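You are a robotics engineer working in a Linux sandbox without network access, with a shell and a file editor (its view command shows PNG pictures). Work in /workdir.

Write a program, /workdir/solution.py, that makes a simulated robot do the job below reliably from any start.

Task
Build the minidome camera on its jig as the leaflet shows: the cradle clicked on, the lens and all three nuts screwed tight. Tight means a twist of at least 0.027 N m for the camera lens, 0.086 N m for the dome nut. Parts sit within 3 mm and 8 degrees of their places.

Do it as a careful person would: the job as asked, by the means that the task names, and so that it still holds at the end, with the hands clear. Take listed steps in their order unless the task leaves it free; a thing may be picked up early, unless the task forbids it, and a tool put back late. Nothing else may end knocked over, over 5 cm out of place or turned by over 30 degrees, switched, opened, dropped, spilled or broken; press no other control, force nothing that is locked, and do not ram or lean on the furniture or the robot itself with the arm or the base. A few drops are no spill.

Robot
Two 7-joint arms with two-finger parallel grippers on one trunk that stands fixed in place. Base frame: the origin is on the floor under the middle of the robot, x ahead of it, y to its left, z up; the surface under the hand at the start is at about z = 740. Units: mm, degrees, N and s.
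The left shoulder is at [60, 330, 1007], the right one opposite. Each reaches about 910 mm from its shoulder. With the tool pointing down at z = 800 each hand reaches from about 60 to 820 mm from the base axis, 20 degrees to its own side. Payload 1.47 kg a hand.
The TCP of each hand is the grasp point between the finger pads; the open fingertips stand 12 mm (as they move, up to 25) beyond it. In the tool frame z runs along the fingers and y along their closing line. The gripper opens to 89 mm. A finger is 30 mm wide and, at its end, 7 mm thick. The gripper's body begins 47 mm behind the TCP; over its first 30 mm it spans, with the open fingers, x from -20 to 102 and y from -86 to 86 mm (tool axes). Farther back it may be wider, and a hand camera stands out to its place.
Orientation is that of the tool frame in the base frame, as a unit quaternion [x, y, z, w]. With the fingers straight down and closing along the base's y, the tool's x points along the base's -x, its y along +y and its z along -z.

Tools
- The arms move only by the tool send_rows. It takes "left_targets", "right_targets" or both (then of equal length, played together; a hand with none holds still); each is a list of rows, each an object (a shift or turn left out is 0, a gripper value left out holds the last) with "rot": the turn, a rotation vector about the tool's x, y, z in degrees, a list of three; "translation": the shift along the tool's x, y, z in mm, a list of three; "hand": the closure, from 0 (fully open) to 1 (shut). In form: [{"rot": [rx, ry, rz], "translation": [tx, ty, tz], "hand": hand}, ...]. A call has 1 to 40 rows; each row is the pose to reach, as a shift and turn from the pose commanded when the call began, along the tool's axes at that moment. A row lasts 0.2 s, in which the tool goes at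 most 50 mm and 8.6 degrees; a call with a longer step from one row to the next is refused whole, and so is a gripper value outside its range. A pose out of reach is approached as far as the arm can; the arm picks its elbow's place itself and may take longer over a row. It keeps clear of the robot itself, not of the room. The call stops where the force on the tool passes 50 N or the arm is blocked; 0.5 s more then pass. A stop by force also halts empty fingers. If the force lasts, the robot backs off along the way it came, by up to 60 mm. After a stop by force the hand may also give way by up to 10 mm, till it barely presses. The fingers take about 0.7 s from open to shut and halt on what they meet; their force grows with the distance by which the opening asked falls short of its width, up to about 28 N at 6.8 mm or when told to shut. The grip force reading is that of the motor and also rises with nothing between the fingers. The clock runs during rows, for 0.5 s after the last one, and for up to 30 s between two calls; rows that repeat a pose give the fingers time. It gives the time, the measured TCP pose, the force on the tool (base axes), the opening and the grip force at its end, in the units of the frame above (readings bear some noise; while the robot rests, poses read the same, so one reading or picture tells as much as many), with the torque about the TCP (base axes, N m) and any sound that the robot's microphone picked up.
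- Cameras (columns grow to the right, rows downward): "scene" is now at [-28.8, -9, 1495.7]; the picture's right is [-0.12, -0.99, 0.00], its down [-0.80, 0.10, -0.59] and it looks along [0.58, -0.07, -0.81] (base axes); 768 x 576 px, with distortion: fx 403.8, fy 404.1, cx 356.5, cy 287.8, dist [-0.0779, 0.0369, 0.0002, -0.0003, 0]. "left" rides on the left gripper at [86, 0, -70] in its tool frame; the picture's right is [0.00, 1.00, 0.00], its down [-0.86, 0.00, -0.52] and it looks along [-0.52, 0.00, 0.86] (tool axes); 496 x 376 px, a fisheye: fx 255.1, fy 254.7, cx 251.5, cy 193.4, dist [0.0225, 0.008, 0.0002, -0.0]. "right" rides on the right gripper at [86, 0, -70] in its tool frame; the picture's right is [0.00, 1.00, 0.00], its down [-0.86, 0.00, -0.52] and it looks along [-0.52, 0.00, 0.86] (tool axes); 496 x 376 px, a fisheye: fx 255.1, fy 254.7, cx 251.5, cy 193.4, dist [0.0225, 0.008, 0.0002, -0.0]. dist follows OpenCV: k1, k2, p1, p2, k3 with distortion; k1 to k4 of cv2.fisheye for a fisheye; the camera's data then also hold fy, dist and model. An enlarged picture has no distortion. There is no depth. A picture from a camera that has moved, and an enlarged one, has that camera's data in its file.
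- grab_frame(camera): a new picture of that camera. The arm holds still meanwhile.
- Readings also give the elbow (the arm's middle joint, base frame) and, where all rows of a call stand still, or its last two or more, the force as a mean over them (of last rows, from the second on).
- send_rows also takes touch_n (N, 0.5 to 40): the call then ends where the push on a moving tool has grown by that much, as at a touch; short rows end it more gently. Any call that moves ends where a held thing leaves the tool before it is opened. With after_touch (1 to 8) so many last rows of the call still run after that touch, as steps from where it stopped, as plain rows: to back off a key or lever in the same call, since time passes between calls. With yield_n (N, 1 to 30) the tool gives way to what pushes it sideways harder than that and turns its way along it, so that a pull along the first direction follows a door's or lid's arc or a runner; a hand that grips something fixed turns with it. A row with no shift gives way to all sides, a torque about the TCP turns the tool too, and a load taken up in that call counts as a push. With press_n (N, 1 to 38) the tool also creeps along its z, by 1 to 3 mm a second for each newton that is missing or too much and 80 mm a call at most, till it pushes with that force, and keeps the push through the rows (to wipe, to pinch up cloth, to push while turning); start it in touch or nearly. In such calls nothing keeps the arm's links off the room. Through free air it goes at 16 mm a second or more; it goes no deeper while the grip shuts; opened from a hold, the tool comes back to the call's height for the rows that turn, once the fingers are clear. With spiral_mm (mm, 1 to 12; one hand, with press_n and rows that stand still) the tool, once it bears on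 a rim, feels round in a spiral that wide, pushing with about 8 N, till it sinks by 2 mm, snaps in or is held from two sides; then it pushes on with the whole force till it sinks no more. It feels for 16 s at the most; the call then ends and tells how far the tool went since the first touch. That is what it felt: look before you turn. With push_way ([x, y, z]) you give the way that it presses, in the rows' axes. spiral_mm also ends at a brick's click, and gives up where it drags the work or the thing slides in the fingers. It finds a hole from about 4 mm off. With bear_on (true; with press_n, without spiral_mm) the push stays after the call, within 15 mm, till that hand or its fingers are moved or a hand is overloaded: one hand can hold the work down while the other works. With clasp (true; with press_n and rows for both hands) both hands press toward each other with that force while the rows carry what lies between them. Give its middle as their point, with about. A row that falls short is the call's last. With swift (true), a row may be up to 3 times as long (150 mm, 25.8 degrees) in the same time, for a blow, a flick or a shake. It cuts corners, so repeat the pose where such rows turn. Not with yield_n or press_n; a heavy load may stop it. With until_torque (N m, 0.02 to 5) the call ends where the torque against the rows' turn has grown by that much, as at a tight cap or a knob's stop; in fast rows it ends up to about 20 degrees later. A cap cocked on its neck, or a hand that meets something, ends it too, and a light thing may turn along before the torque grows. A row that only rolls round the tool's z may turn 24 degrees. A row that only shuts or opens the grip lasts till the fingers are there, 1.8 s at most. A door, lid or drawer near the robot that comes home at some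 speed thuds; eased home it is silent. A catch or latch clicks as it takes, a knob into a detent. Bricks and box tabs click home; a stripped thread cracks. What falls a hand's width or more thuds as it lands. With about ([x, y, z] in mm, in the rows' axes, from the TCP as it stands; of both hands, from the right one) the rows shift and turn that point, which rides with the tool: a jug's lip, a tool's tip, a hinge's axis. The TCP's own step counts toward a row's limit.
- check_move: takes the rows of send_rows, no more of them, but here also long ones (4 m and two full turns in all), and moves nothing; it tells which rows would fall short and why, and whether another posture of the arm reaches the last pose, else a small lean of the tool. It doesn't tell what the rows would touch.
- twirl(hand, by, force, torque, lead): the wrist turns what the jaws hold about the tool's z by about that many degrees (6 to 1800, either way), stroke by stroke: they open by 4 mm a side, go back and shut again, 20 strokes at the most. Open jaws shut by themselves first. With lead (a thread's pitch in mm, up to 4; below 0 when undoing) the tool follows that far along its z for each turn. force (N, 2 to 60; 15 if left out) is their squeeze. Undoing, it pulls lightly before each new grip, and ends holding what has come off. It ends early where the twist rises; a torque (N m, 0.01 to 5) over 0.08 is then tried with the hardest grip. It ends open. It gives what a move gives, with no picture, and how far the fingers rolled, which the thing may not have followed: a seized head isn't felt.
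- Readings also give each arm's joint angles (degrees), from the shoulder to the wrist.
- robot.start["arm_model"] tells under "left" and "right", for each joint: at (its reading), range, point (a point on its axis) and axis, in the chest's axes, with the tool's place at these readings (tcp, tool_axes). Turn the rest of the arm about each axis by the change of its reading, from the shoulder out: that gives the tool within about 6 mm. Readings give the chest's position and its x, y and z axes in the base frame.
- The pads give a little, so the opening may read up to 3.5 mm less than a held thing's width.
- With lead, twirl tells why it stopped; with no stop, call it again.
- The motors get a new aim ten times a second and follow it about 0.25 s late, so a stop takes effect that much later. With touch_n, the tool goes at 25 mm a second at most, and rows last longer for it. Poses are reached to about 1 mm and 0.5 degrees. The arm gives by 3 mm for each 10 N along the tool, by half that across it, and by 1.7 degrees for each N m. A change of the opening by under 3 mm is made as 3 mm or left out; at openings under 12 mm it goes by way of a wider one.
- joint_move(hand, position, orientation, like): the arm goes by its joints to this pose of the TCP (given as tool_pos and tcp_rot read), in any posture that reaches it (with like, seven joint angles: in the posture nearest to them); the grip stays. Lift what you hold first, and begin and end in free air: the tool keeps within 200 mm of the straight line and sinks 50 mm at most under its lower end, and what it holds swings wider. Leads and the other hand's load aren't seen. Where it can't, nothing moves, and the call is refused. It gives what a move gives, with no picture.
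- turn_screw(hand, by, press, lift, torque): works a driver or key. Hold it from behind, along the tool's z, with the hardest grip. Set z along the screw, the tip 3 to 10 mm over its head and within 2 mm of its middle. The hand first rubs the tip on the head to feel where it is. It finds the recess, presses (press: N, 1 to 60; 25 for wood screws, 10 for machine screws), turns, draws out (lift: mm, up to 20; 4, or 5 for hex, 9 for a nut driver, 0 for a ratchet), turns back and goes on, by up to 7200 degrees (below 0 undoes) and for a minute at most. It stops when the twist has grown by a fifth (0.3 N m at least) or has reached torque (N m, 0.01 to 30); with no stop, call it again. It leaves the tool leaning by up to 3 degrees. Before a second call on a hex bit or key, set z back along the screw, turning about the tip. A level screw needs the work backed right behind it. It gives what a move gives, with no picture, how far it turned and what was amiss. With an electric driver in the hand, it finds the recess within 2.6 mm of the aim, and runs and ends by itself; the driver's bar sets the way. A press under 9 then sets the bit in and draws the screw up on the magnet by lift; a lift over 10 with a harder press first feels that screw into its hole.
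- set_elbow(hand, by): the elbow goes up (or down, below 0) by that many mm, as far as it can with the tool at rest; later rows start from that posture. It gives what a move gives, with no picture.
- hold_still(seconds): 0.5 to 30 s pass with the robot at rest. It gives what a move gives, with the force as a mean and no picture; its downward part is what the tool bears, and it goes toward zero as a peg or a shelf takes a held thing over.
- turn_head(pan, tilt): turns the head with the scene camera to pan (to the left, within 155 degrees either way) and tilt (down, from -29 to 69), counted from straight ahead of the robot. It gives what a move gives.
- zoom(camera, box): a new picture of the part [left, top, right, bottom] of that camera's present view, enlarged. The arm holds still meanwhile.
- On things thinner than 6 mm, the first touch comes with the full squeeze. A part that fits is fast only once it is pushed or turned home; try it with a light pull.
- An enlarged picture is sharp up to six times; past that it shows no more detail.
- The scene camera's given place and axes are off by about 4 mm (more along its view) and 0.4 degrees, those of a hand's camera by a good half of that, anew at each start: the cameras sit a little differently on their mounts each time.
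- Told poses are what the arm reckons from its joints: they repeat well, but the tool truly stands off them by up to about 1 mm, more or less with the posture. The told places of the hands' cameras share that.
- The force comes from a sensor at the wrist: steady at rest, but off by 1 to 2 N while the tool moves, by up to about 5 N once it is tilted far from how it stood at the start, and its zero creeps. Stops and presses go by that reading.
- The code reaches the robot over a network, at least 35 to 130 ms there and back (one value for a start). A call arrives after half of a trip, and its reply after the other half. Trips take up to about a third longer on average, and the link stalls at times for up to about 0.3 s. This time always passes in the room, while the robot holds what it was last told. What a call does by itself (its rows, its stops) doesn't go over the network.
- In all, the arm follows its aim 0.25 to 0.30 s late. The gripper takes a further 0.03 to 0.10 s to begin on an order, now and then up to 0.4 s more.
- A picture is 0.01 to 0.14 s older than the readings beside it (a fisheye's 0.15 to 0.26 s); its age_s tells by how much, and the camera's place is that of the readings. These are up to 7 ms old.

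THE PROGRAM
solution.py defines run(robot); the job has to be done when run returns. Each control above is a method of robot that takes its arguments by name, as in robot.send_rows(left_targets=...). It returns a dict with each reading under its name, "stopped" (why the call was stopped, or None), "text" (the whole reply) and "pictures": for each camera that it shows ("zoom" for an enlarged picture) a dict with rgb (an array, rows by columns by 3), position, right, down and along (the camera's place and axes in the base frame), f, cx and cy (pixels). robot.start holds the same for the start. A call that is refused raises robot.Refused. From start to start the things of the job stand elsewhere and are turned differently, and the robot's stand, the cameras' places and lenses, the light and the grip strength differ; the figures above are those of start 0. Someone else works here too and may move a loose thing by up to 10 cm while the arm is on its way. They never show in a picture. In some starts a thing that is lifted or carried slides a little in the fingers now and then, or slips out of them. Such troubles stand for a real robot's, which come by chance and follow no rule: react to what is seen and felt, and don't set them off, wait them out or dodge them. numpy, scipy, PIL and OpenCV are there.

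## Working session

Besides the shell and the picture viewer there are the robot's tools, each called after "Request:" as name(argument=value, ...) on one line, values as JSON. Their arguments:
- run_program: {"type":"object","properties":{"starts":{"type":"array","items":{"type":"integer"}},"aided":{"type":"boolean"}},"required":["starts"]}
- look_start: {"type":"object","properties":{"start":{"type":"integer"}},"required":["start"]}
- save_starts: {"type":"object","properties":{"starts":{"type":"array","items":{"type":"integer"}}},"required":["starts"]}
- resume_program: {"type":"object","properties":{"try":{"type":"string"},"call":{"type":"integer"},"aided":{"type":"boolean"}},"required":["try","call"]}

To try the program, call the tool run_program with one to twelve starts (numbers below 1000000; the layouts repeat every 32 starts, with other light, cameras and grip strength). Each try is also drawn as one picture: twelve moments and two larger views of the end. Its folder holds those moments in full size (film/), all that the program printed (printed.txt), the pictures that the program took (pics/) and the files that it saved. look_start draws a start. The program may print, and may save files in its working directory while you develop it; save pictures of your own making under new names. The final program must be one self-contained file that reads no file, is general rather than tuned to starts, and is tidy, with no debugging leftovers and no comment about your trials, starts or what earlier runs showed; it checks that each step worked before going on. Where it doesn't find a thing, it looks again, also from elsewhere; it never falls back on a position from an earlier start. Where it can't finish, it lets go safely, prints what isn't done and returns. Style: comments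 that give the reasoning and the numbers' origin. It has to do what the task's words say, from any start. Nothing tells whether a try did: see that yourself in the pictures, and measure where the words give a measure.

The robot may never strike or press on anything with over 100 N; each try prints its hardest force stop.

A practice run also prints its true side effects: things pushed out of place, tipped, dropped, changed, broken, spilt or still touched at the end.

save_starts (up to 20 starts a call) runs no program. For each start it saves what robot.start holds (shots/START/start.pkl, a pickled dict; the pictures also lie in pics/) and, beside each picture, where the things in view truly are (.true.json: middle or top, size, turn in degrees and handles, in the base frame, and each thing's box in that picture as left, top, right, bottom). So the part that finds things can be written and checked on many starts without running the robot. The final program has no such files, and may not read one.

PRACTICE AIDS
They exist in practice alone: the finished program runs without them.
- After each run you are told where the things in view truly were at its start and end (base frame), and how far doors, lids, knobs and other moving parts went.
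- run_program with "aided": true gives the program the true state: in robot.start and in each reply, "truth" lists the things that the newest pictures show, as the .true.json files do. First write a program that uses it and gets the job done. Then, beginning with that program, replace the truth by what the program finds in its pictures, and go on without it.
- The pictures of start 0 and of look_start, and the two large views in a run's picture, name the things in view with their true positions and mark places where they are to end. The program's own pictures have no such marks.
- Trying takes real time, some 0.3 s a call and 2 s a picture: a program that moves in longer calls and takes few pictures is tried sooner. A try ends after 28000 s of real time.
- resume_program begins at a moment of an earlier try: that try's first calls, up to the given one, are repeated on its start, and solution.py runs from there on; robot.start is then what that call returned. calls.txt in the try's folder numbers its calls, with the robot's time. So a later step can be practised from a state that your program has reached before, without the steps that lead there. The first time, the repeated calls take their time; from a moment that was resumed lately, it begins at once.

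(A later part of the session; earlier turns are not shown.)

Request:
run_program(starts=[65,66,67,68,69,70,71,72,74,76,77,78])

```text
start 65: the program ran to its end; ended at 788 s after 391 calls; force stops 0; side effects: none; picture: runs/049_start65/film.png
truly, at the start (base frame, mm): dome base middle [396.0, 86.0, 756.0], turned -75.0 degrees; blue sealing ring middle [748.0, 151.0, 754.0], turned -90.0 degrees; camera board middle [621.0, 213.0, 746.0], turned 15.0 degrees; sensor block middle [529.0, 334.0, 750.0], turned -146.0 degrees; infrared ring middle [788.0, -149.0, 744.0], turned -62.0 degrees; lens hood middle [493.0, -310.0, 745.0], turned 61.0 degrees; dome cover middle [673.0, -210.0, 768.0], turned -100.0 degrees; sensor cradle middle [562.0, 255.0, 749.0], turned 90.0 degrees; camera lens middle [668.0, 105.0, 749.0], turned 149.0 degrees; dome nut middle [776.0, -362.0, 747.0], turned 165.0 degrees; dome nut middle [506.0, -361.0, 747.0], turned 90.0 degrees; dome nut middle [579.0, -405.0, 747.0], turned -21.0 degrees; yellow network plug middle [662.0, 426.0, 746.0], turned -90.0 degrees; green power plug middle [660.0, 491.0, 746.0], turned -90.0 degrees; green power lead middle [579.0, 569.0, 743.0]
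truly, at the end (base frame, mm): dome base middle [648.0, -41.0, 768.0], turned 180.0 degrees; blue sealing ring middle [649.0, -40.0, 766.0], turned -61.0 degrees; camera board middle [649.0, -39.0, 770.0], turned 178.0 degrees; sensor block middle [649.0, -39.0, 788.0], turned 177.0 degrees; infrared ring middle [649.0, -39.0, 797.0], turned -59.0 degrees; lens hood middle [649.0, -39.0, 807.0], turned 92.0 degrees; dome cover middle [658.0, -34.0, 796.0], turned -60.0 degrees; sensor cradle middle [649.0, -39.0, 776.0], turned 88.0 degrees; camera lens middle [649.0, -39.0, 803.0], turned 130.0 degrees; dome nut middle [695.0, -12.0, 786.0], turned 170.0 degrees; dome nut middle [602.0, -12.0, 786.0], turned 97.0 degrees; dome nut middle [648.0, -93.0, 786.0], turned -15.0 degrees
Trouble: stopped in row 2 (right hand): the held thing left the tool
Trouble: stopped in row 6 (right hand): the held thing left the tool
The camera is built. N m: camera lens 0.111, dome nut 0.000, dome nut 0.000, dome nut 0.000
END t 788 real 1530

start 66: the program ran to its end; ended at 1535 s after 929 calls; force stops 0; side effects: none; picture: runs/049_start66/film.png
truly, at the start (base frame, mm): dome base middle [613.0, 140.0, 756.0], turned -105.0 degrees; blue sealing ring middle [748.0, 151.0, 754.0], turned -90.0 degrees; camera board middle [649.0, 291.0, 746.0], turned -125.0 degrees; sensor block middle [410.0, -2.0, 750.0], turned 89.0 degrees; infrared ring middle [484.0, -208.0, 744.0], turned -78.0 degrees; lens hood middle [459.0, -21.0, 745.0], turned -96.0 degrees; dome cover middle [735.0, -265.0, 768.0], turned 50.0 degrees; sensor cradle middle [777.0, 10.0, 749.0], turned 45.0 degrees; camera lens middle [510.0, 138.0, 749.0], turned -172.0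 degrees; dome nut middle [501.0, -130.0, 747.0], turned -13.0 degrees; dome nut middle [764.0, -47.0, 747.0], turned -26.0 degrees; dome nut middle [537.0, -248.0, 747.0], turned 145.0 degrees; drying sachet carton middle [878.0, -414.0, 757.0], turned -152.0 degrees
truly, at the end (base frame, mm): dome base middle [650.0, -37.0, 768.0], turned -8.0 degrees; blue sealing ring middle [649.0, -39.0, 766.0], turned -68.0 degrees; camera board middle [650.0, -39.0, 770.0], turned -10.0 degrees; sensor block middle [650.0, -39.0, 788.0], turned 78.0 degrees; infrared ring middle [650.0, -39.0, 797.0], turned -60.0 degrees; lens hood middle [650.0, -39.0, 807.0], turned -110.0 degrees; dome cover middle [742.0, -266.0, 768.0], turned 51.0 degrees; sensor cradle middle [650.0, -39.0, 776.0], turned -10.0 degrees; camera lens middle [650.0, -39.0, 803.0], turned 160.0 degrees; dome nut middle [501.0, -130.0, 747.0], turned -13.0 degrees; dome nut middle [764.0, -47.0, 747.0], turned -26.0 degrees; dome nut middle [537.0, -248.0, 747.0], turned 145.0 degrees
Trouble: the dome cover does not go in
Trouble: the dome cover does not go in
Trouble: the dome cover does not go in
Trouble: the dome cover does not go in
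Trouble: the dome cover does not go in
Trouble: the dome cover does not go in
Trouble: the dome cover does not go in
Trouble: the dome cover does not go in
END t 1530 real 3004

start 67: the program ran to its end; ended at 703 s after 341 calls; force stops 0; side effects: none; picture: runs/049_start67/film.png
truly, at the start (base frame, mm): dome base middle [533.0, 124.0, 756.0], turned -172.0 degrees; blue sealing ring middle [749.0, 54.0, 754.0], turned -90.0 degrees; camera board middle [727.0, 242.0, 746.0], turned -41.0 degrees; sensor block middle [498.0, 243.0, 750.0], turned 104.0 degrees; infrared ring middle [568.0, -350.0, 744.0], turned -137.0 degrees; lens hood middle [488.0, -488.0, 745.0], turned -18.0 degrees; dome cover middle [739.0, -337.0, 768.0], turned -2.0 degrees; sensor cradle middle [635.0, 92.0, 749.0], turned -57.0 degrees; camera lens middle [559.0, -491.0, 749.0], turned 4.0 degrees; dome nut middle [525.0, -179.0, 747.0], turned 168.0 degrees; dome nut middle [427.0, -387.0, 747.0], turned -61.0 degrees; dome nut middle [643.0, -346.0, 747.0], turned 151.0 degrees; yellow network plug middle [661.0, 326.0, 746.0], turned -90.0 degrees; leaflet middle [933.0, -144.0, 873.0], turned -94.0 degrees; green power plug middle [660.0, 391.0, 746.0], turned -90.0 degrees
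truly, at the end (base frame, mm): dome base middle [650.0, -139.0, 768.0], turned -90.0 degrees; blue sealing ring middle [648.0, -139.0, 766.0], turned -90.0 degrees; camera board middle [648.0, -139.0, 770.0], turned -92.0 degrees; sensor block middle [648.0, -139.0, 788.0], turned 86.0 degrees; infrared ring middle [648.0, -139.0, 797.0], turned -120.0 degrees; lens hood middle [648.0, -139.0, 807.0], turned -18.0 degrees; dome cover middle [643.0, -130.0, 796.0], turned 30.0 degrees; sensor cradle middle [648.0, -139.0, 776.0], turned -92.0 degrees; camera lens middle [648.0, -139.0, 803.0], turned 1.0 degrees; dome nut middle [621.0, -92.0, 786.0], turned 68.0 degrees; dome nut middle [702.0, -139.0, 786.0], turned -62.0 degrees; dome nut middle [621.0, -186.0, 786.0], turned -177.0 degrees
The camera is built. N m: camera lens 0.120, dome nut 0.000, dome nut 0.000, dome nut 0.000
END t 703 real 1433

start 68: the program ran to its end; ended at 816 s after 416 calls; force stops 0; side effects: none; picture: runs/049_start68/film.png
truly, at the start (base frame, mm): dome base middle [468.0, 176.0, 756.0], turned 24.0 degrees; blue sealing ring middle [748.0, 151.0, 754.0], turned -90.0 degrees; camera board middle [602.0, 299.0, 746.0], turned 20.0 degrees; sensor block middle [712.0, 318.0, 750.0], turned 134.0 degrees; infrared ring middle [583.0, -280.0, 744.0], turned 165.0 degrees; lens hood middle [597.0, -203.0, 745.0], turned -90.0 degrees; dome cover middle [734.0, -204.0, 768.0], turned 42.0 degrees; sensor cradle middle [788.0, 44.0, 749.0], turned -40.0 degrees; camera lens middle [471.0, -198.0, 749.0], turned 25.0 degrees; dome nut middle [715.0, -323.0, 747.0], turned 37.0 degrees; dome nut middle [820.0, -315.0, 747.0], turned -156.0 degrees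; dome nut middle [608.0, -160.0, 747.0], turned -93.0 degrees; yellow network plug middle [662.0, 426.0, 746.0], turned -90.0 degrees; green power plug middle [660.0, 491.0, 746.0], turned -90.0 degrees; green power lead middle [579.0, 569.0, 743.0]
truly, at the end (base frame, mm): dome base middle [651.0, -39.0, 768.0], turned -90.0 degrees; blue sealing ring middle [649.0, -40.0, 766.0], turned -90.0 degrees; camera board middle [649.0, -38.0, 770.0], turned -90.0 degrees; sensor block middle [649.0, -38.0, 788.0], turned 90.0 degrees; infrared ring middle [650.0, -37.0, 797.0], turned 180.0 degrees; lens hood middle [650.0, -37.0, 807.0], turned -90.0 degrees; dome cover middle [644.0, -29.0, 796.0], turned 30.0 degrees; sensor cradle middle [649.0, -38.0, 776.0], turned -90.0 degrees; camera lens middle [649.0, -38.0, 803.0], turned 41.0 degrees; dome nut middle [621.0, 8.0, 786.0], turned 131.0 degrees; dome nut middle [703.0, -38.0, 786.0], turned 180.0 degrees; dome nut middle [622.0, -85.0, 786.0], turned -73.0 degrees
Trouble: stopped in row 8 (right hand): the held thing left the tool
The camera is built. N m: camera lens 0.120, dome nut 0.000, dome nut 0.000, dome nut 0.000
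END t 816 real 1607

start 69: the program did not end by itself; ended at 19 s after 17 calls; force stops 0; side effects: none; picture: runs/049_start69/film.png
truly, at the start (base frame, mm): dome base middle [503.0, 317.0, 756.0], turned -5.0 degrees; blue sealing ring middle [748.0, 101.0, 754.0], turned -90.0 degrees; camera board middle [665.0, -66.0, 758.0], turned -120.0 degrees; sensor block middle [379.0, 78.0, 750.0], turned -92.0 degrees; infrared ring middle [677.0, -370.0, 744.0], turned 120.0 degrees; lens hood middle [456.0, -346.0, 745.0], turned 19.0 degrees; dome cover middle [689.0, -269.0, 768.0], turned -88.0 degrees; sensor cradle middle [622.0, 160.0, 749.0], turned 160.0 degrees; camera lens middle [427.0, -297.0, 749.0], turned -110.0 degrees; dome nut middle [593.0, -443.0, 747.0], turned 131.0 degrees; dome nut middle [769.0, -81.0, 747.0], turned -152.0 degrees; dome nut middle [804.0, -173.0, 747.0], turned -64.0 degrees; yellow network plug middle [661.0, 376.0, 746.0], turned -90.0 degrees
truly, at the end (base frame, mm): dome base middle [503.0, 317.0, 756.0], turned -5.0 degrees; blue sealing ring middle [748.0, 101.0, 754.0], turned -90.0 degrees; camera board middle [665.0, -66.0, 758.0], turned -120.0 degrees; sensor block middle [379.0, 78.0, 750.0], turned -92.0 degrees; infrared ring middle [677.0, -370.0, 744.0], turned 120.0 degrees; lens hood middle [456.0, -346.0, 745.0], turned 19.0 degrees; dome cover middle [689.0, -269.0, 768.0], turned -88.0 degrees; sensor cradle middle [622.0, 160.0, 749.0], turned 160.0 degrees; camera lens middle [427.0, -297.0, 749.0], turned -110.0 degrees; dome nut middle [593.0, -443.0, 747.0], turned 131.0 degrees; dome nut middle [769.0, -81.0, 747.0], turned -152.0 degrees; dome nut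 middle [804.0, -173.0, 747.0], turned -64.0 degrees; leaflet middle [945.0, -89.0, 873.0], turned -90.0 degrees

start 70: the program ran to its end; ended at 733 s after 343 calls; force stops 0; side effects: none; picture: runs/049_start70/film.png
truly, at the start (base frame, mm): dome base middle [560.0, 165.0, 756.0], turned -116.0 degrees; blue sealing ring middle [748.0, 151.0, 754.0], turned -90.0 degrees; camera board middle [498.0, 400.0, 746.0], turned 37.0 degrees; sensor block middle [347.0, 238.0, 750.0], turned -8.0 degrees; infrared ring middle [428.0, -38.0, 744.0], turned -78.0 degrees; lens hood middle [740.0, -408.0, 745.0], turned -11.0 degrees; dome cover middle [711.0, -201.0, 768.0], turned 166.0 degrees; sensor cradle middle [766.0, -62.0, 749.0], turned 95.0 degrees; camera lens middle [575.0, -240.0, 749.0], turned 60.0 degrees; dome nut middle [771.0, -323.0, 747.0], turned -145.0 degrees; dome nut middle [538.0, -298.0, 747.0], turned -86.0 degrees; dome nut middle [587.0, -428.0, 747.0], turned -105.0 degrees
truly, at the end (base frame, mm): dome base middle [651.0, -39.0, 768.0], turned -90.0 degrees; blue sealing ring middle [648.0, -39.0, 766.0], turned -89.0 degrees; camera board middle [649.0, -38.0, 770.0], turned -92.0 degrees; sensor block middle [649.0, -38.0, 788.0], turned -93.0 degrees; infrared ring middle [649.0, -39.0, 797.0], turned -89.0 degrees; lens hood middle [648.0, -39.0, 807.0], turned -13.0 degrees; dome cover middle [644.0, -47.0, 796.0], turned 150.0 degrees; sensor cradle middle [649.0, -38.0, 776.0], turned 88.0 degrees; camera lens middle [649.0, -38.0, 803.0], turned 72.0 degrees; dome nut middle [621.0, 8.0, 786.0], turned -50.0 degrees; dome nut middle [703.0, -38.0, 786.0], turned -110.0 degrees; dome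 nut middle [622.0, -85.0, 786.0], turned 72.0 degrees
The camera is built. N m: camera lens 0.100, dome nut 0.000, dome nut 0.000, dome nut 0.000
END t 733 real 1391

start 71: the program ran to its end; ended at 655 s after 329 calls; force stops 0; side effects: none; picture: runs/049_start71/film.png
truly, at the start (base frame, mm): dome base middle [612.0, 276.0, 756.0], turned -171.0 degrees; blue sealing ring middle [748.0, 151.0, 754.0], turned -90.0 degrees; camera board middle [657.0, 143.0, 746.0], turned -162.0 degrees; sensor block middle [510.0, 16.0, 750.0], turned -171.0 degrees; infrared ring middle [716.0, -371.0, 744.0], turned -55.0 degrees; lens hood middle [609.0, -426.0, 745.0], turned -142.0 degrees; dome cover middle [562.0, -304.0, 768.0], turned 161.0 degrees; sensor cradle middle [786.0, 364.0, 749.0], turned -117.0 degrees; camera lens middle [746.0, -38.0, 749.0], turned 49.0 degrees; dome nut middle [634.0, -159.0, 747.0], turned 99.0 degrees; dome nut middle [439.0, -316.0, 747.0], turned -79.0 degrees; dome nut middle [776.0, -100.0, 747.0], turned 46.0 degrees
truly, at the end (base frame, mm): dome base middle [650.0, -39.0, 768.0], turned -90.0 degrees; blue sealing ring middle [648.0, -39.0, 766.0], turned -90.0 degrees; camera board middle [648.0, -39.0, 770.0], turned -92.0 degrees; sensor block middle [648.0, -38.0, 788.0], turned 177.0 degrees; infrared ring middle [648.0, -38.0, 797.0], turned -29.0 degrees; lens hood middle [648.0, -38.0, 807.0], turned -141.0 degrees; dome cover middle [643.0, -48.0, 796.0], turned 150.0 degrees; sensor cradle middle [648.0, -39.0, 776.0], turned 178.0 degrees; camera lens middle [648.0, -38.0, 803.0], turned 61.0 degrees; dome nut middle [621.0, -85.0, 786.0], turned 120.0 degrees; dome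 nut middle [702.0, -38.0, 786.0], turned -103.0 degrees; dome nut middle [621.0, 8.0, 786.0], turned -52.0 degrees
The camera is built. N m: camera lens 0.140, dome nut 0.000, dome nut 0.000, dome nut 0.000
END t 655 real 1341

start 72: the program did not end by itself; ended at 96 s after 57 calls; force stops 0; side effects: none; picture: runs/049_start72/film.png
truly, at the start (base frame, mm): dome base middle [450.0, 68.0, 756.0], turned -60.0 degrees; blue sealing ring middle [748.0, 51.0, 754.0], turned -90.0 degrees; camera board middle [786.0, -145.0, 746.0], turned -24.0 degrees; sensor block middle [773.0, 174.0, 750.0], turned -13.0 degrees; infrared ring middle [612.0, -432.0, 744.0], turned 110.0 degrees; lens hood middle [671.0, -509.0, 745.0], turned 128.0 degrees; dome cover middle [481.0, -96.0, 768.0], turned -105.0 degrees; sensor cradle middle [595.0, 121.0, 749.0], turned 71.0 degrees; camera lens middle [667.0, 42.0, 749.0], turned -22.0 degrees; dome nut middle [769.0, -257.0, 747.0], turned 96.0 degrees; dome nut middle [747.0, -296.0, 747.0], turned -86.0 degrees; dome nut middle [691.0, -351.0, 747.0], turned 100.0 degrees; yellow network plug middle [661.0, 326.0, 746.0], turned -90.0 degrees; green power plug middle [660.0, 391.0, 746.0], turned -90.0 degrees; green power lead middle [579.0, 469.0, 743.0]
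truly, at the end (base frame, mm): dome base middle [651.0, -139.0, 768.0], turned -90.0 degrees; blue sealing ring middle [748.0, 51.0, 754.0], turned -90.0 degrees; camera board middle [786.0, -145.0, 746.0], turned -24.0 degrees; sensor block middle [773.0, 174.0, 750.0], turned -13.0 degrees; infrared ring middle [612.0, -432.0, 744.0], turned 110.0 degrees; lens hood middle [671.0, -509.0, 745.0], turned 128.0 degrees; dome cover middle [481.0, -96.0, 768.0], turned -105.0 degrees; sensor cradle middle [595.0, 121.0, 749.0], turned 71.0 degrees; camera lens middle [667.0, 42.0, 749.0], turned -22.0 degrees; dome nut middle [769.0, -257.0, 747.0], turned 96.0 degrees; dome nut middle [747.0, -296.0, 747.0], turned -86.0 degrees; dome nut middle [691.0, -351.0, 747.0], turned 100.0 degrees; yellow network plug middle [661.0, 326.0, 746.0], turned -90.0 degrees; leaflet middle [945.0, -139.0, 873.0], turned -90.0 degrees; gel crimp carton middle [993.0, 151.0, 757.0], turned -92.0 degrees; green power plug middle [660.0, 391.0, 746.0], turned -90.0 degrees

start 74: the program ran to its end; ended at 644 s after 375 calls; force stops 0; side effects: none; picture: runs/049_start74/film.png
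truly, at the start (base frame, mm): dome base middle [508.0, 143.0, 756.0], turned 18.0 degrees; blue sealing ring middle [748.0, 151.0, 754.0], turned -90.0 degrees; camera board middle [743.0, -32.0, 754.0], turned 27.0 degrees; sensor block middle [678.0, 217.0, 750.0], turned 3.0 degrees; infrared ring middle [430.0, -352.0, 744.0], turned 138.0 degrees; lens hood middle [781.0, -255.0, 745.0], turned -130.0 degrees; dome cover middle [655.0, -227.0, 768.0], turned 1.0 degrees; sensor cradle middle [547.0, 332.0, 749.0], turned -52.0 degrees; camera lens middle [411.0, -133.0, 749.0], turned 109.0 degrees; dome nut middle [478.0, -106.0, 747.0], turned 130.0 degrees; dome nut middle [770.0, -120.0, 747.0], turned 49.0 degrees; dome nut middle [756.0, -159.0, 747.0], turned -125.0 degrees; yellow network plug middle [661.0, 426.0, 746.0], turned -90.0 degrees
truly, at the end (base frame, mm): dome base middle [650.0, -39.0, 768.0], turned -90.0 degrees; blue sealing ring middle [648.0, -39.0, 766.0], turned -90.0 degrees; camera board middle [648.0, -39.0, 770.0], turned -92.0 degrees; sensor block middle [648.0, -39.0, 788.0], turned -2.0 degrees; infrared ring middle [648.0, -39.0, 797.0], turned 152.0 degrees; lens hood middle [648.0, -39.0, 807.0], turned -97.0 degrees; dome cover middle [643.0, -30.0, 796.0], turned 30.0 degrees; sensor cradle middle [648.0, -39.0, 776.0], turned -92.0 degrees; camera lens middle [648.0, -39.0, 803.0], turned 107.0 degrees; dome nut middle [702.0, -39.0, 786.0], turned 75.0 degrees; dome nut middle [621.0, -86.0, 786.0], turned 69.0 degrees; dome nut middle [621.0, 8.0, 786.0], turned -76.0 degrees
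The camera is built. N m: camera lens 0.130, dome nut 0.000, dome nut 0.000, dome nut 0.000
END t 644 real 1342

start 76: the program ran to its end; ended at 751 s after 388 calls; force stops 0; side effects: none; picture: runs/049_start76/film.png
truly, at the start (base frame, mm): dome base middle [472.0, -35.0, 756.0], turned 30.0 degrees; blue sealing ring middle [748.0, 151.0, 754.0], turned -90.0 degrees; camera board middle [541.0, 216.0, 746.0], turned 100.0 degrees; sensor block middle [899.0, 297.0, 750.0], turned 140.0 degrees; infrared ring middle [368.0, -216.0, 744.0], turned 171.0 degrees; lens hood middle [532.0, -212.0, 745.0], turned 138.0 degrees; dome cover middle [667.0, -222.0, 768.0], turned -150.0 degrees; sensor cradle middle [547.0, 146.0, 749.0], turned 154.0 degrees; camera lens middle [507.0, -265.0, 749.0], turned -40.0 degrees; dome nut middle [607.0, -411.0, 747.0], turned -42.0 degrees; dome nut middle [432.0, -194.0, 747.0], turned -25.0 degrees; dome nut middle [758.0, -348.0, 747.0], turned -180.0 degrees
truly, at the end (base frame, mm): dome base middle [649.0, -39.0, 768.0], turned -90.0 degrees; blue sealing ring middle [647.0, -39.0, 766.0], turned -90.0 degrees; camera board middle [648.0, -39.0, 770.0], turned -91.0 degrees; sensor block middle [648.0, -39.0, 788.0], turned 89.0 degrees; infrared ring middle [648.0, -38.0, 797.0], turned -180.0 degrees; lens hood middle [648.0, -39.0, 807.0], turned 137.0 degrees; dome cover middle [658.0, -40.0, 796.0], turned -90.0 degrees; sensor cradle middle [648.0, -39.0, 776.0], turned 89.0 degrees; camera lens middle [648.0, -39.0, 803.0], turned -26.0 degrees; dome nut middle [701.0, -40.0, 786.0], turned -130.0 degrees; dome nut middle [620.0, -86.0, 786.0], turned -79.0 degrees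; dome nut middle [621.0, 8.0, 786.0], turned 94.0 degrees
Trouble: the dome nut is not where it was
Trouble: stopped in row 6 (right hand): the held thing left the tool
The camera is built. N m: camera lens 0.120, dome nut 0.000, dome nut 0.000, dome nut 0.000
END t 751 real 1512

start 77: the program ran to its end; ended at 753 s after 358 calls; force stops 0; side effects: none; picture: runs/049_start77/film.png
truly, at the start (base frame, mm): dome base middle [445.0, -121.0, 756.0], turned 163.0 degrees; blue sealing ring middle [748.0, 51.0, 754.0], turned -90.0 degrees; camera board middle [640.0, 146.0, 746.0], turned 22.0 degrees; sensor block middle [657.0, 12.0, 750.0], turned 164.0 degrees; infrared ring middle [600.0, -416.0, 744.0], turned 124.0 degrees; lens hood middle [663.0, -342.0, 745.0], turned -33.0 degrees; dome cover middle [481.0, -489.0, 768.0], turned -21.0 degrees; sensor cradle middle [783.0, 252.0, 749.0], turned -76.0 degrees; camera lens middle [775.0, -180.0, 749.0], turned 104.0 degrees; dome nut middle [718.0, -281.0, 747.0], turned -1.0 degrees; dome nut middle [769.0, -547.0, 747.0], turned -106.0 degrees; dome nut middle [586.0, -261.0, 747.0], turned 88.0 degrees; yellow network plug middle [662.0, 326.0, 746.0], turned -90.0 degrees
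truly, at the end (base frame, mm): dome base middle [650.0, -140.0, 768.0], turned -90.0 degrees; blue sealing ring middle [649.0, -140.0, 766.0], turned -90.0 degrees; camera board middle [649.0, -140.0, 770.0], turned -92.0 degrees; sensor block middle [649.0, -140.0, 788.0], turned 87.0 degrees; infrared ring middle [649.0, -139.0, 797.0], turned 151.0 degrees; lens hood middle [649.0, -140.0, 807.0], turned -18.0 degrees; dome cover middle [644.0, -131.0, 796.0], turned 30.0 degrees; sensor cradle middle [649.0, -140.0, 776.0], turned 178.0 degrees; camera lens middle [649.0, -140.0, 803.0], turned 101.0 degrees; dome nut middle [702.0, -140.0, 786.0], turned -41.0 degrees; dome nut middle [621.0, -93.0, 786.0], turned -119.0 degrees; dome nut middle [621.0, -186.0, 786.0], turned 124.0 degrees
The camera is built. N m: camera lens 0.100, dome nut 0.000, dome nut 0.000, dome nut 0.000
END t 753 real 1434

start 78: the program ran to its end; ended at 729 s after 364 calls; force stops 0; side effects: none; picture: runs/049_start78/film.png
truly, at the start (base frame, mm): dome base middle [506.0, -128.0, 756.0], turned -32.0 degrees; blue sealing ring middle [798.0, 101.0, 754.0], turned -90.0 degrees; camera board middle [695.0, 259.0, 746.0], turned 92.0 degrees; sensor block middle [452.0, 100.0, 750.0], turned 121.0 degrees; infrared ring middle [642.0, -326.0, 744.0], turned 173.0 degrees; lens hood middle [622.0, -243.0, 745.0], turned 145.0 degrees; dome cover middle [772.0, -221.0, 768.0], turned 30.0 degrees; sensor cradle middle [501.0, 161.0, 749.0], turned 63.0 degrees; camera lens middle [649.0, 138.0, 749.0], turned -24.0 degrees; dome nut middle [511.0, -317.0, 747.0], turned -81.0 degrees; dome nut middle [483.0, -382.0, 747.0], turned 40.0 degrees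; dome nut middle [709.0, -340.0, 747.0], turned -114.0 degrees
truly, at the end (base frame, mm): dome base middle [700.0, -89.0, 768.0], turned -90.0 degrees; blue sealing ring middle [699.0, -89.0, 766.0], turned -79.0 degrees; camera board middle [698.0, -89.0, 770.0], turned -92.0 degrees; sensor block middle [698.0, -89.0, 788.0], turned 87.0 degrees; infrared ring middle [699.0, -89.0, 797.0], turned 180.0 degrees; lens hood middle [698.0, -90.0, 807.0], turned 161.0 degrees; dome cover middle [693.0, -80.0, 796.0], turned 30.0 degrees; sensor cradle middle [698.0, -89.0, 776.0], turned -2.0 degrees; camera lens middle [698.0, -89.0, 803.0], turned -42.0 degrees; dome nut middle [752.0, -89.0, 786.0], turned -106.0 degrees; dome nut middle [671.0, -43.0, 786.0], turned -50.0 degrees; dome nut middle [671.0, -136.0, 786.0], turned -78.0 degrees
The camera is built. N m: camera lens 0.110, dome nut 0.000, dome nut 0.000, dome nut 0.000
END t 729 real 1435
```

```bash
cd /workdir; ls runs | tail -30; for s in 65 66 69 72; do echo "== $s"; ls runs/049_start$s | head -30; done
```

```text
044_start44
044_start45
045_start33
045_start36
046_start33
046_start39
047_start0
047_start10
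047_start11
047_start12
047_start13
047_start15
047_start8
047_start9
048_start13
048_start15
048_start40
048_start47
049_start65
049_start66
049_start67
049_start68
049_start69
049_start70
049_start71
049_start72
049_start74
049_start76
049_start77
049_start78
== 65
calls.txt
film
film.png
log.txt
map017.jpg
map135.jpg
map370.jpg
o017.jpg
o038.jpg
o040.jpg
o045.jpg
o050.jpg
o055.jpg
o057.jpg
o062.jpg
o067.jpg
o071.jpg
o073.jpg
o078.jpg
o083.jpg
o087.jpg
o089.jpg
o094.jpg
o100.jpg
o105.jpg
o116.jpg
o138.jpg
o140.jpg
o145.jpg
o150.jpg
== 66
calls.txt
film
film.png
log.txt
map016.jpg
map383.jpg
map460.jpg
map538.jpg
map617.jpg
map694.jpg
map772.jpg
map853.jpg
map929.jpg
o016.jpg
o036.jpg
o038.jpg
o043.jpg
o049.jpg
o088.jpg
o092.jpg
o094.jpg
o099.jpg
o104.jpg
o108.jpg
o110.jpg
o115.jpg
o120.jpg
o124.jpg
o126.jpg
o140.jpg
== 69
calls.txt
film
film.png
log.txt
o017.jpg
pics
printed.txt
solution.py
v017_jig.pkl
== 72
calls.txt
film
film.png
log.txt
map017.jpg
o017.jpg
o038.jpg
o040.jpg
o045.jpg
o050.jpg
o055.jpg
pics
printed.txt
solution.py
state_0_base.pkl
state_1_ring.pkl
v017_jig.pkl
v038_base.pkl
v040_base.pkl
v045_base.pkl
v045_jig.pkl
v050_base.pkl
v055_ring.pkl
```

```bash
cd /workdir; cat src/45_survey*
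```

```text
# ---------------------------------------------------------------- the bench from above

TABLE = 740.0
MAP_CORNER, MAP_SIZE = np.array([270.0, -660.0]), (740, 1200)      # all that the arms can reach, 1 mm a cell
# Colours as logarithms of (brightness, red over green, blue over green), each relative to the wood around,
# which takes out the light and the camera's cast.
COLOURS = {'wood': [(0.1, 0, 0), (-0.3, 0, 0), (-0.6, 0, 0), (0.25, -0.1, 0.02)],
           'pale': [(0.2, -0.15, 0.2), (-0.2, -0.14, 0.22)], 'slate': [(-0.7, -0.19, 0.35)],
           'black': [(-1.5, -0.1, 0.2), (-1.1, -0.08, 0.17)], 'blue': [(-0.7, -0.7, 0.95)],
           'green': [(-0.5, -0.9, -0.2)], 'red': [(-1.2, 0.65, 0.25), (-0.6, 0.5, 0.2)],
           'brass': [(-0.7, 0.2, -1.0)], 'brown': [(-0.5, 0.19, -0.06), (-1.1, 0.22, -0.05)]}
# What each part shows from above: the colours that join into its patch, and that patch's usual area in mm2.
PATCHES = {BASE: (('pale',), 6500), COVER: (('pale',), 4600), SEAL: (('blue',), 1400), BOARD: (('green',), 1100),
           INFRARED: (('red',), 1100), NUT: (('brass',), 340), CRADLE: (('slate', 'black'), 1200),
           BLOCK: (('pale', 'slate', 'black', 'blue'), 600), HOOD: (('slate', 'black'), 580),
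           LENS: (('slate', 'black', 'blue'), 330)}
BLACK_BITS = {BASE: BASE.filling[:, 0] < -42, BOARD: BOARD.filling[:, 2] > 2}      # the gland; the plug and the chips
LEVEL = [3, 3, 0, 0, 0, 3]       # spread for fitting a thing that stands level at a known height


def disc(radius):
    return cv2.getStructuringElement(cv2.MORPH_ELLIPSE, (2 * radius + 1,) * 2)


def log_colour(rgb):
    red, green, blue = np.log(rgb + 4).transpose(2, 0, 1)
    return np.dstack([green, red - green, blue - green])


def classify(colour):
    """The name of the nearest colour, for each pixel."""
    weight = np.float32([0.3, 1, 0.8])       # brightness varies most, with the slope of a face and with shade
    misses = [np.min([(((colour - np.float32(one)) * weight) ** 2).sum(axis=2) for one in some], axis=0)
              for some in COLOURS.values()]
    return np.array(list(COLOURS))[np.argmin(misses, axis=0)]


def stencil_of(view, tint, kind, alike):
    """The view in shades: 1 where it has a part's colours, but under a half at the points alike, of other things.

    tint is that of wood in this camera, and the view's brighter areas are about as bright as wood. Pale parts have no
    colour to rely on, and the board has none while it glares.
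    """
    colour = log_colour(view.smooth)
    classes = classify(colour - np.r_[np.percentile(colour[..., 0], 75), tint])
    mask = np.isin(classes, PATCHES[kind][0])
    if kind in (BASE, BLOCK, COVER) or kind is BOARD and mask.mean() < 0.01:
        return None
    if kind is NUT:      # where brass glares, its colour is washed out
        mask |= view.smooth[..., 0] > 245
    weight = np.ones(mask.shape, np.float32)
    for point, pixel in zip(alike, view.project(alike).astype(int)):
        cv2.circle(weight, tuple(pixel), int(3 * view.scale(point)), 0.45, -1)
    mask = cv2.morphologyEx(np.float32(mask), cv2.MORPH_CLOSE, disc(2)) * weight
    if kind is CRADLE:      # its flat faces look pale where they catch the light
        mask = np.maximum(mask, np.float32(0.45) * (classes == 'pale'))
    stencil = copy.copy(view)
    stencil.smooth, stencil.grain = cv2.GaussianBlur(np.dstack([mask] * 3), (0, 0), 2), 0.01
    return stencil


def blots(stencil, kind, near):
    """Patches of a stencil that are about a part's size, each as a point level with near, the nearest first."""
    per_mm = stencil.scale(near)
    mask = cv2.morphologyEx(np.uint8(stencil.smooth[..., 0] > 0.5), cv2.MORPH_OPEN, disc(int(per_mm)))
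    _, _, stats, middles = cv2.connectedComponentsWithStats(mask)
    sizes = stats[1:, cv2.CC_STAT_AREA] / per_mm ** 2 / PATCHES[kind][1]
    rays = np.c_[(middles[1:] - stencil.centre) / stencil.focus, np.ones(len(sizes))] @ stencil.pose[:3, :3].T
    points = stencil.eye + rays * (near[2] - stencil.eye[2]) / rays[:, 2:]
    return sorted(points[(sizes > 0.2) & (sizes < 2.5)], key=lambda point: norm(point - near))


class Survey:
    """Pictures laid side by side on the bench top (rows along x, columns along y) and sorted by colour."""

    def __init__(self, views):
        self.views = views
        cells = np.indices(MAP_SIZE).reshape(2, -1).T + MAP_CORNER
        points = np.c_[cells, np.full(len(cells), TABLE + 6)]
        self.rgb, inset = np.zeros((*MAP_SIZE, 3), np.float32), np.zeros(MAP_SIZE)
        for view in views:
            pixels = view.project(points).reshape(*MAP_SIZE, 2)
            within = np.minimum(pixels, view.size - 1 - pixels).min(axis=2)
            self.rgb[within > inset] = view.sample(pixels)[within > inset]
            inset = np.maximum(inset, within)
        self.rgb[inset == 0] = np.median(self.rgb[inset > 0], axis=0)
        colour = log_colour(self.rgb)
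        # Wood is what most of the bench shows: first take it from the whole, then from 6 cm around each cell.
        self.classes = classify(colour - np.median(colour[inset > 0], axis=0))
        wood = self.mask('wood').astype(np.float32)[..., None] + 1e-3
        near = ndimage.gaussian_filter(np.dstack([colour * wood, wood])[::10, ::10], (6, 6, 0))
        self.classes = classify(colour - cv2.resize(near[..., :3] / near[..., 3:], MAP_SIZE[::-1]))

    def mask(self, *names):
        return np.isin(self.classes, names).astype(np.uint8)

    def view_of(self, point):
        return max(self.views, key=lambda view: np.minimum(view.project(point), view.size - view.project(point)).min())

    def jig(self):
        """The jig's pose and how well it fits; its pegs tell which way it faces."""
        found = [(None, 0.0)]
        for middle in patches(self.mask('brown'), 24000):
            place = np.r_[middle, TABLE + JIG_HEIGHT]
            poses = [upright(place, yaw) for yaw in range(0, 360, 5)]
            found.append(locate(self.view_of(place), JIG, poses, 30, LEVEL, keep=4))
        return max(found, key=lambda one: one[1])

    def wall(self, jig):
        """The y at which the bench meets the side wall: the sharpest step from dark to light right of the jig."""
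        profile = np.log(np.median(self.rgb[:500, :int(jig[1, 3] - MAP_CORNER[1]) - 150, 1], axis=0) + 4)
        step = profile[6:] - profile[:-6]
        return MAP_CORNER[1] + (np.argmax(step) + 3 if step.max() > 0.1 else 0)

    def cover(self, solids, pose):
        """The cells that a shape hides, with 6 mm to spare."""
        eye, points = self.view_of(pose[:3, 3]).eye, carry(pose, outline(solids))
        cells = (eye + (points - eye) * (TABLE + 6 - eye[2]) / (points[:, 2:] - eye[2]))[:, :2] - MAP_CORNER
        mask = np.zeros(MAP_SIZE, np.uint8)
        cv2.fillConvexPoly(mask, cv2.convexHull(cells[:, ::-1].astype(np.int32)), 1)
        return cv2.dilate(mask, disc(6)) > 0

    def clutter(self, known):
        """Cells with something on them that is not wood and not known; lone specks are dropped."""
        return cv2.morphologyEx((1 - self.mask('wood')) * ~known, cv2.MORPH_OPEN, disc(1)) > 0

    def sightings(self, kind, taken, jig):
        """Poses that a kind of part could have outside the taken cells, each with how well it fits, the best first."""
        found, (colours, area) = [], PATCHES[kind]
        for middle in patches(self.mask(*colours), area):
            if taken[cell(middle)]:
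                continue
            view = self.view_of(np.r_[middle, TABLE])
            on_jig = inside_any(JIG[:1], carry(inverse(jig), [[*middle, TABLE + 6]]))[0]
            foot = TABLE + (JIG_HEIGHT if on_jig else RACK_HEIGHT if kind is SEAL else 0)
            # A patch's middle is the middle of the part's body, seen at a slant.
            place = slid(view, shift(*middle), [*middle, TABLE + 6], foot + min(kind.height / 2, 10) - TABLE - 6)
            poses = [upright([*place[:2, 3], foot], yaw) for yaw in np.arange(0, kind.period or 1, 7.5)]
            found.append(locate(view, kind.solids, poses, 4 + kind.radius / 3, LEVEL))
        return sorted(found, key=lambda one: -one[1])


def patches(mask, area, least=0.45):
    """Middles of a map's patches with about that area, the largest first; fringes under 3 mm wide are dropped."""
    mask = cv2.morphologyEx(np.uint8(mask), cv2.MORPH_OPEN, disc(1))
    _, _, stats, middles = cv2.connectedComponentsWithStats(cv2.morphologyEx(mask, cv2.MORPH_CLOSE, disc(2)))
    sizes = stats[1:, cv2.CC_STAT_AREA] / area
    return [middles[k + 1, ::-1] + MAP_CORNER for k in np.argsort(-sizes) if least < sizes[k] < 1.9]


def cell(place):
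    """The map's row and column under a place."""
    return tuple(np.clip(place[:2] - MAP_CORNER, 0, np.array(MAP_SIZE) - 1).astype(int))


def wider_than(mask, width, gaps):
    """The parts of a mask that are at least this wide, once its gaps of up to twice that size are closed."""
    closed = ndimage.distance_transform_edt(ndimage.distance_transform_edt(~mask) <= gaps) > gaps
    core = ndimage.distance_transform_edt(ndimage.binary_fill_holes(closed)) > width / 2
    return ndimage.distance_transform_edt(~core) <= width / 2 + 2 if core.any() else core
```

```bash
cd /workdir; for s in 65 66; do echo "== $s"; grep -v -E "^ +[0-9]+ +[0-9]+s " runs/049_start$s/log.txt | cut -c1-220 | head -14; done; for s in 69 72; do echo "== $s"; tail -8 runs/049_start$s/log.txt | cut -c1-220; cat runs/049_start$s/printed.txt | tail -5;  tail -3 runs/049_start$s/calls.txt | cut -c1-200; ls -la --time-style=full-iso runs/049_start$s | head -12; done
```

```text
== 65
== find_jig after call 0 t 0 real 0
      calibrate 0.93 [-2.06 -2.15 -0.29  0.   -0.    0.04]
      sight 17 jig [647.59 -42.16 752.  ] moved [-19.98  -8.25   0.44] rise -2.09 sup 0.51
   stock base(386,85) cover(659,-209) ring(747,155) board(618,216) ir(788,-148) nut(575,-406) nut(774,-363) nut(501,-362) cradle(558,259) block(524,339) hood(488,-311) lens(667,108)  wall -484
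== feel_bench right after call 17 t 22 real 69
      calibrate 0.77 [-2.08 -2.34 -0.39  0.   -0.   -0.01]
   level 0.70
== feel_bench left after call 25 t 50 real 98
      calibrate 0.94 [-0.91  0.95 -0.05 -0.    0.    0.02]
   level 0.30
== mount base after call 34 t 64 real 121
   plan right tilt 0 0.1s yaw -165 -> 90 goal [647.59 -39.81 752.  ] [ 52.  19.   0. 111.   0.  50.  37.] 
      see 38 base loose ok [391.89  85.17 740.  ] moved [ 5.43  0.21  0.   -0.32] | L 0.83 z+0.1 F 0.84 z-0.0 l0.2 | 1.3s
      see 40 base loose ok [391.83  85.16 740.  ] moved [-0.06 -0.01  0.   -0.06] | L 0.83 z+0.3 F 0.83 z+0.1 l0.3 | 1.3s
== 66
== find_jig after call 0 t 0 real 0
      calibrate 0.87 [ 1.87 -2.22  3.73 -0.    0.   -0.17]
      sight 16 jig [653.25 -35.41 752.  ] moved [-12.6    6.05   0.17] rise -0.51 sup 0.55
   stock base(613,151) cover(748,-267) ring(752,162) board(651,304) ir(484,-203) nut(538,-244) nut(501,-124) nut(770,-39) cradle(783,19) block(408,5) hood(458,-13) lens(510,148)  wall -481
== feel_bench right after call 16 t 20 real 340
      calibrate 0.85 [ 1.86 -2.37  3.59  0.    0.   -0.11]
   level 0.10
== feel_bench left after call 24 t 36 real 359
      calibrate 0.95 [ 2.3  -1.14 -2.3  -0.   -0.    0.12]
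   level 0.10
== mount base after call 33 t 55 real 381
   plan left tilt 0 0.1s yaw 165 -> -90 goal [653.26 -37.76 752.  ] [18. 28. -0. 97. -0. 55.  3.] 
      see 36 base loose ok [611.04 140.26 740.  ] moved [ -1.56 -10.96   0.    -0.61] | L 0.84 z+0.1 F 0.85 z+0.1 l0.2 | 1.1s
      see 38 base loose ok [610.78 140.74 740.  ] moved [-0.25  0.48  0.   -0.02] | L 0.83 z+0.3 F 0.84 z+0.2 l0.2 | 1.4s
== 69
    1     6s l joint_move  dq 2 -> [349.4, 329.8, 1179.3] F[0.4, -0.1, -0.3] Tz0.000 w88.8/0 
    2     7s r joint_move  dq 1 -> [409.2, -311.4, 1113.7] F[-0.1, -0.3, -0.4] Tz-0.010 w88.8/0 
    3     8s r joint_move  dq 1 -> [350.0, -304.4, 1179.7] F[0.4, -0.1, 0.0] Tz0.000 w88.8/0 
    4    10s r turn_head {'pan': -8.0, 'tilt': 50} -> [350.2, -304.7, 1179.7] F[-0.1, 0.2, 0.0] Tz0.000 w88.8/0 
   14    13s r joint_move  dq 2 -> [549.7, -65.1, 940.8] F[0.1, -0.1, -0.1] Tz0.000 w88.8/0 
   15    15s r 1 rows hand 0.00  -> [549.5, -64.1, 940.3] F[-0.4, 0.0, 0.3] Tz0.000 w88.8/0 
      calibrate 0.98 [-0.89  0.81 -1.85 -0.    0.   -0.15]
      sight 17 jig [650.49 -89.39 752.  ] moved [-9.33  4.95  0.53] rise 0.20 sup 0.90
15 15.1 s send_rows
16 15.8 s zoom
17 19.0 s zoom
total 1948
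drwxr-xr-x   4 agent agent    4096 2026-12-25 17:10:26.444998274 +0000 .
drwxr-xr-x 115 agent agent    4096 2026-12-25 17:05:00.948984546 +0000 ..
-rw-r--r--   1 agent agent     280 1970-01-01 00:00:00.000000000 +0000 calls.txt
drwxr-xr-x   2 agent agent    4096 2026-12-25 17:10:26.432998274 +0000 film
-rw-r--r--   1 agent agent 1021899 1970-01-01 00:00:00.000000000 +0000 film.png
-rw-r--r--   1 agent agent     766 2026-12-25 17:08:20.516992963 +0000 log.txt
-rw-r--r--   1 agent agent   71007 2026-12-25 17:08:20.502979814 +0000 o017.jpg
drwxr-xr-x   2 agent agent    4096 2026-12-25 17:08:16.416992790 +0000 pics
-rw-r--r--   1 agent agent       0 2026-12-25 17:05:01.436984566 +0000 printed.txt
-rw-r--r--   1 agent agent  126335 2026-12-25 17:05:00.953844866 +0000 solution.py
-rw-r--r--   1 agent agent  741652 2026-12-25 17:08:20.504353155 +0000 v017_jig.pkl
== 72
   51    86s r 2 rows  -> [651.7, -139.7, 864.0] F[0.0, -0.1, -0.2] Tz0.000 w88.8/0 
== mount ring after call 51 t 86 real 165
   plan left tilt 0 0.1s yaw 90 -> 60 goal [ 647.51 -139.37  764.  ] [ 23.  60.  -0.  40.  -0.  80. -67.] 
   52    89s r joint_move  dq 1 -> [349.8, -305.2, 1179.9] F[0.0, -0.3, 0.2] Tz0.010 w88.8/0 
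   53    93s l joint_move  dq 2 -> [709.6, 51.6, 877.0] F[-0.1, 0.2, 0.0] Tz0.010 w19.9/0 
   54    94s l 1 rows hand 0.76  -> [709.7, 51.8, 877.4] F[-0.1, 0.0, 0.4] Tz0.010 w19.9/0 
      see 55 ring loose ok [747.23  52.61 752.  ] moved [0.   1.21 0.   0.  ] | L 0.79 z-0.2 F 0.78 z-0.4 l0.6 | 0.3s
   56    96s l 4 rows  -> [710.5, 52.6, 788.7] F[0.1, 0.1, 0.2] Tz0.000 w19.9/0 
55 93.9 s zoom
56 95.8 s send_rows
57 95.9 s zoom
total 15644
drwxr-xr-x   4 agent agent    4096 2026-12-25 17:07:57.984992013 +0000 .
drwxr-xr-x 115 agent agent    4096 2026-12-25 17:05:00.948984546 +0000 ..
-rw-r--r--   1 agent agent    1046 1970-01-01 00:00:00.000000000 +0000 calls.txt
drwxr-xr-x   2 agent agent    4096 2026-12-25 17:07:57.284991983 +0000 film
-rw-r--r--   1 agent agent 1310871 1970-01-01 00:00:00.000000000 +0000 film.png
-rw-r--r--   1 agent agent    5288 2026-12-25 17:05:35.191041324 +0000 log.txt
-rw-r--r--   1 agent agent  241679 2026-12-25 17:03:36.024980964 +0000 map017.jpg
-rw-r--r--   1 agent agent   64034 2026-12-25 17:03:21.552310688 +0000 o017.jpg
-rw-r--r--   1 agent agent   59367 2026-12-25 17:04:36.450139860 +0000 o038.jpg
-rw-r--r--   1 agent agent   65424 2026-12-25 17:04:45.300793660 +0000 o040.jpg
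-rw-r--r--   1 agent agent   73421 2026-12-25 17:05:05.948984756 +0000 o045.jpg
```

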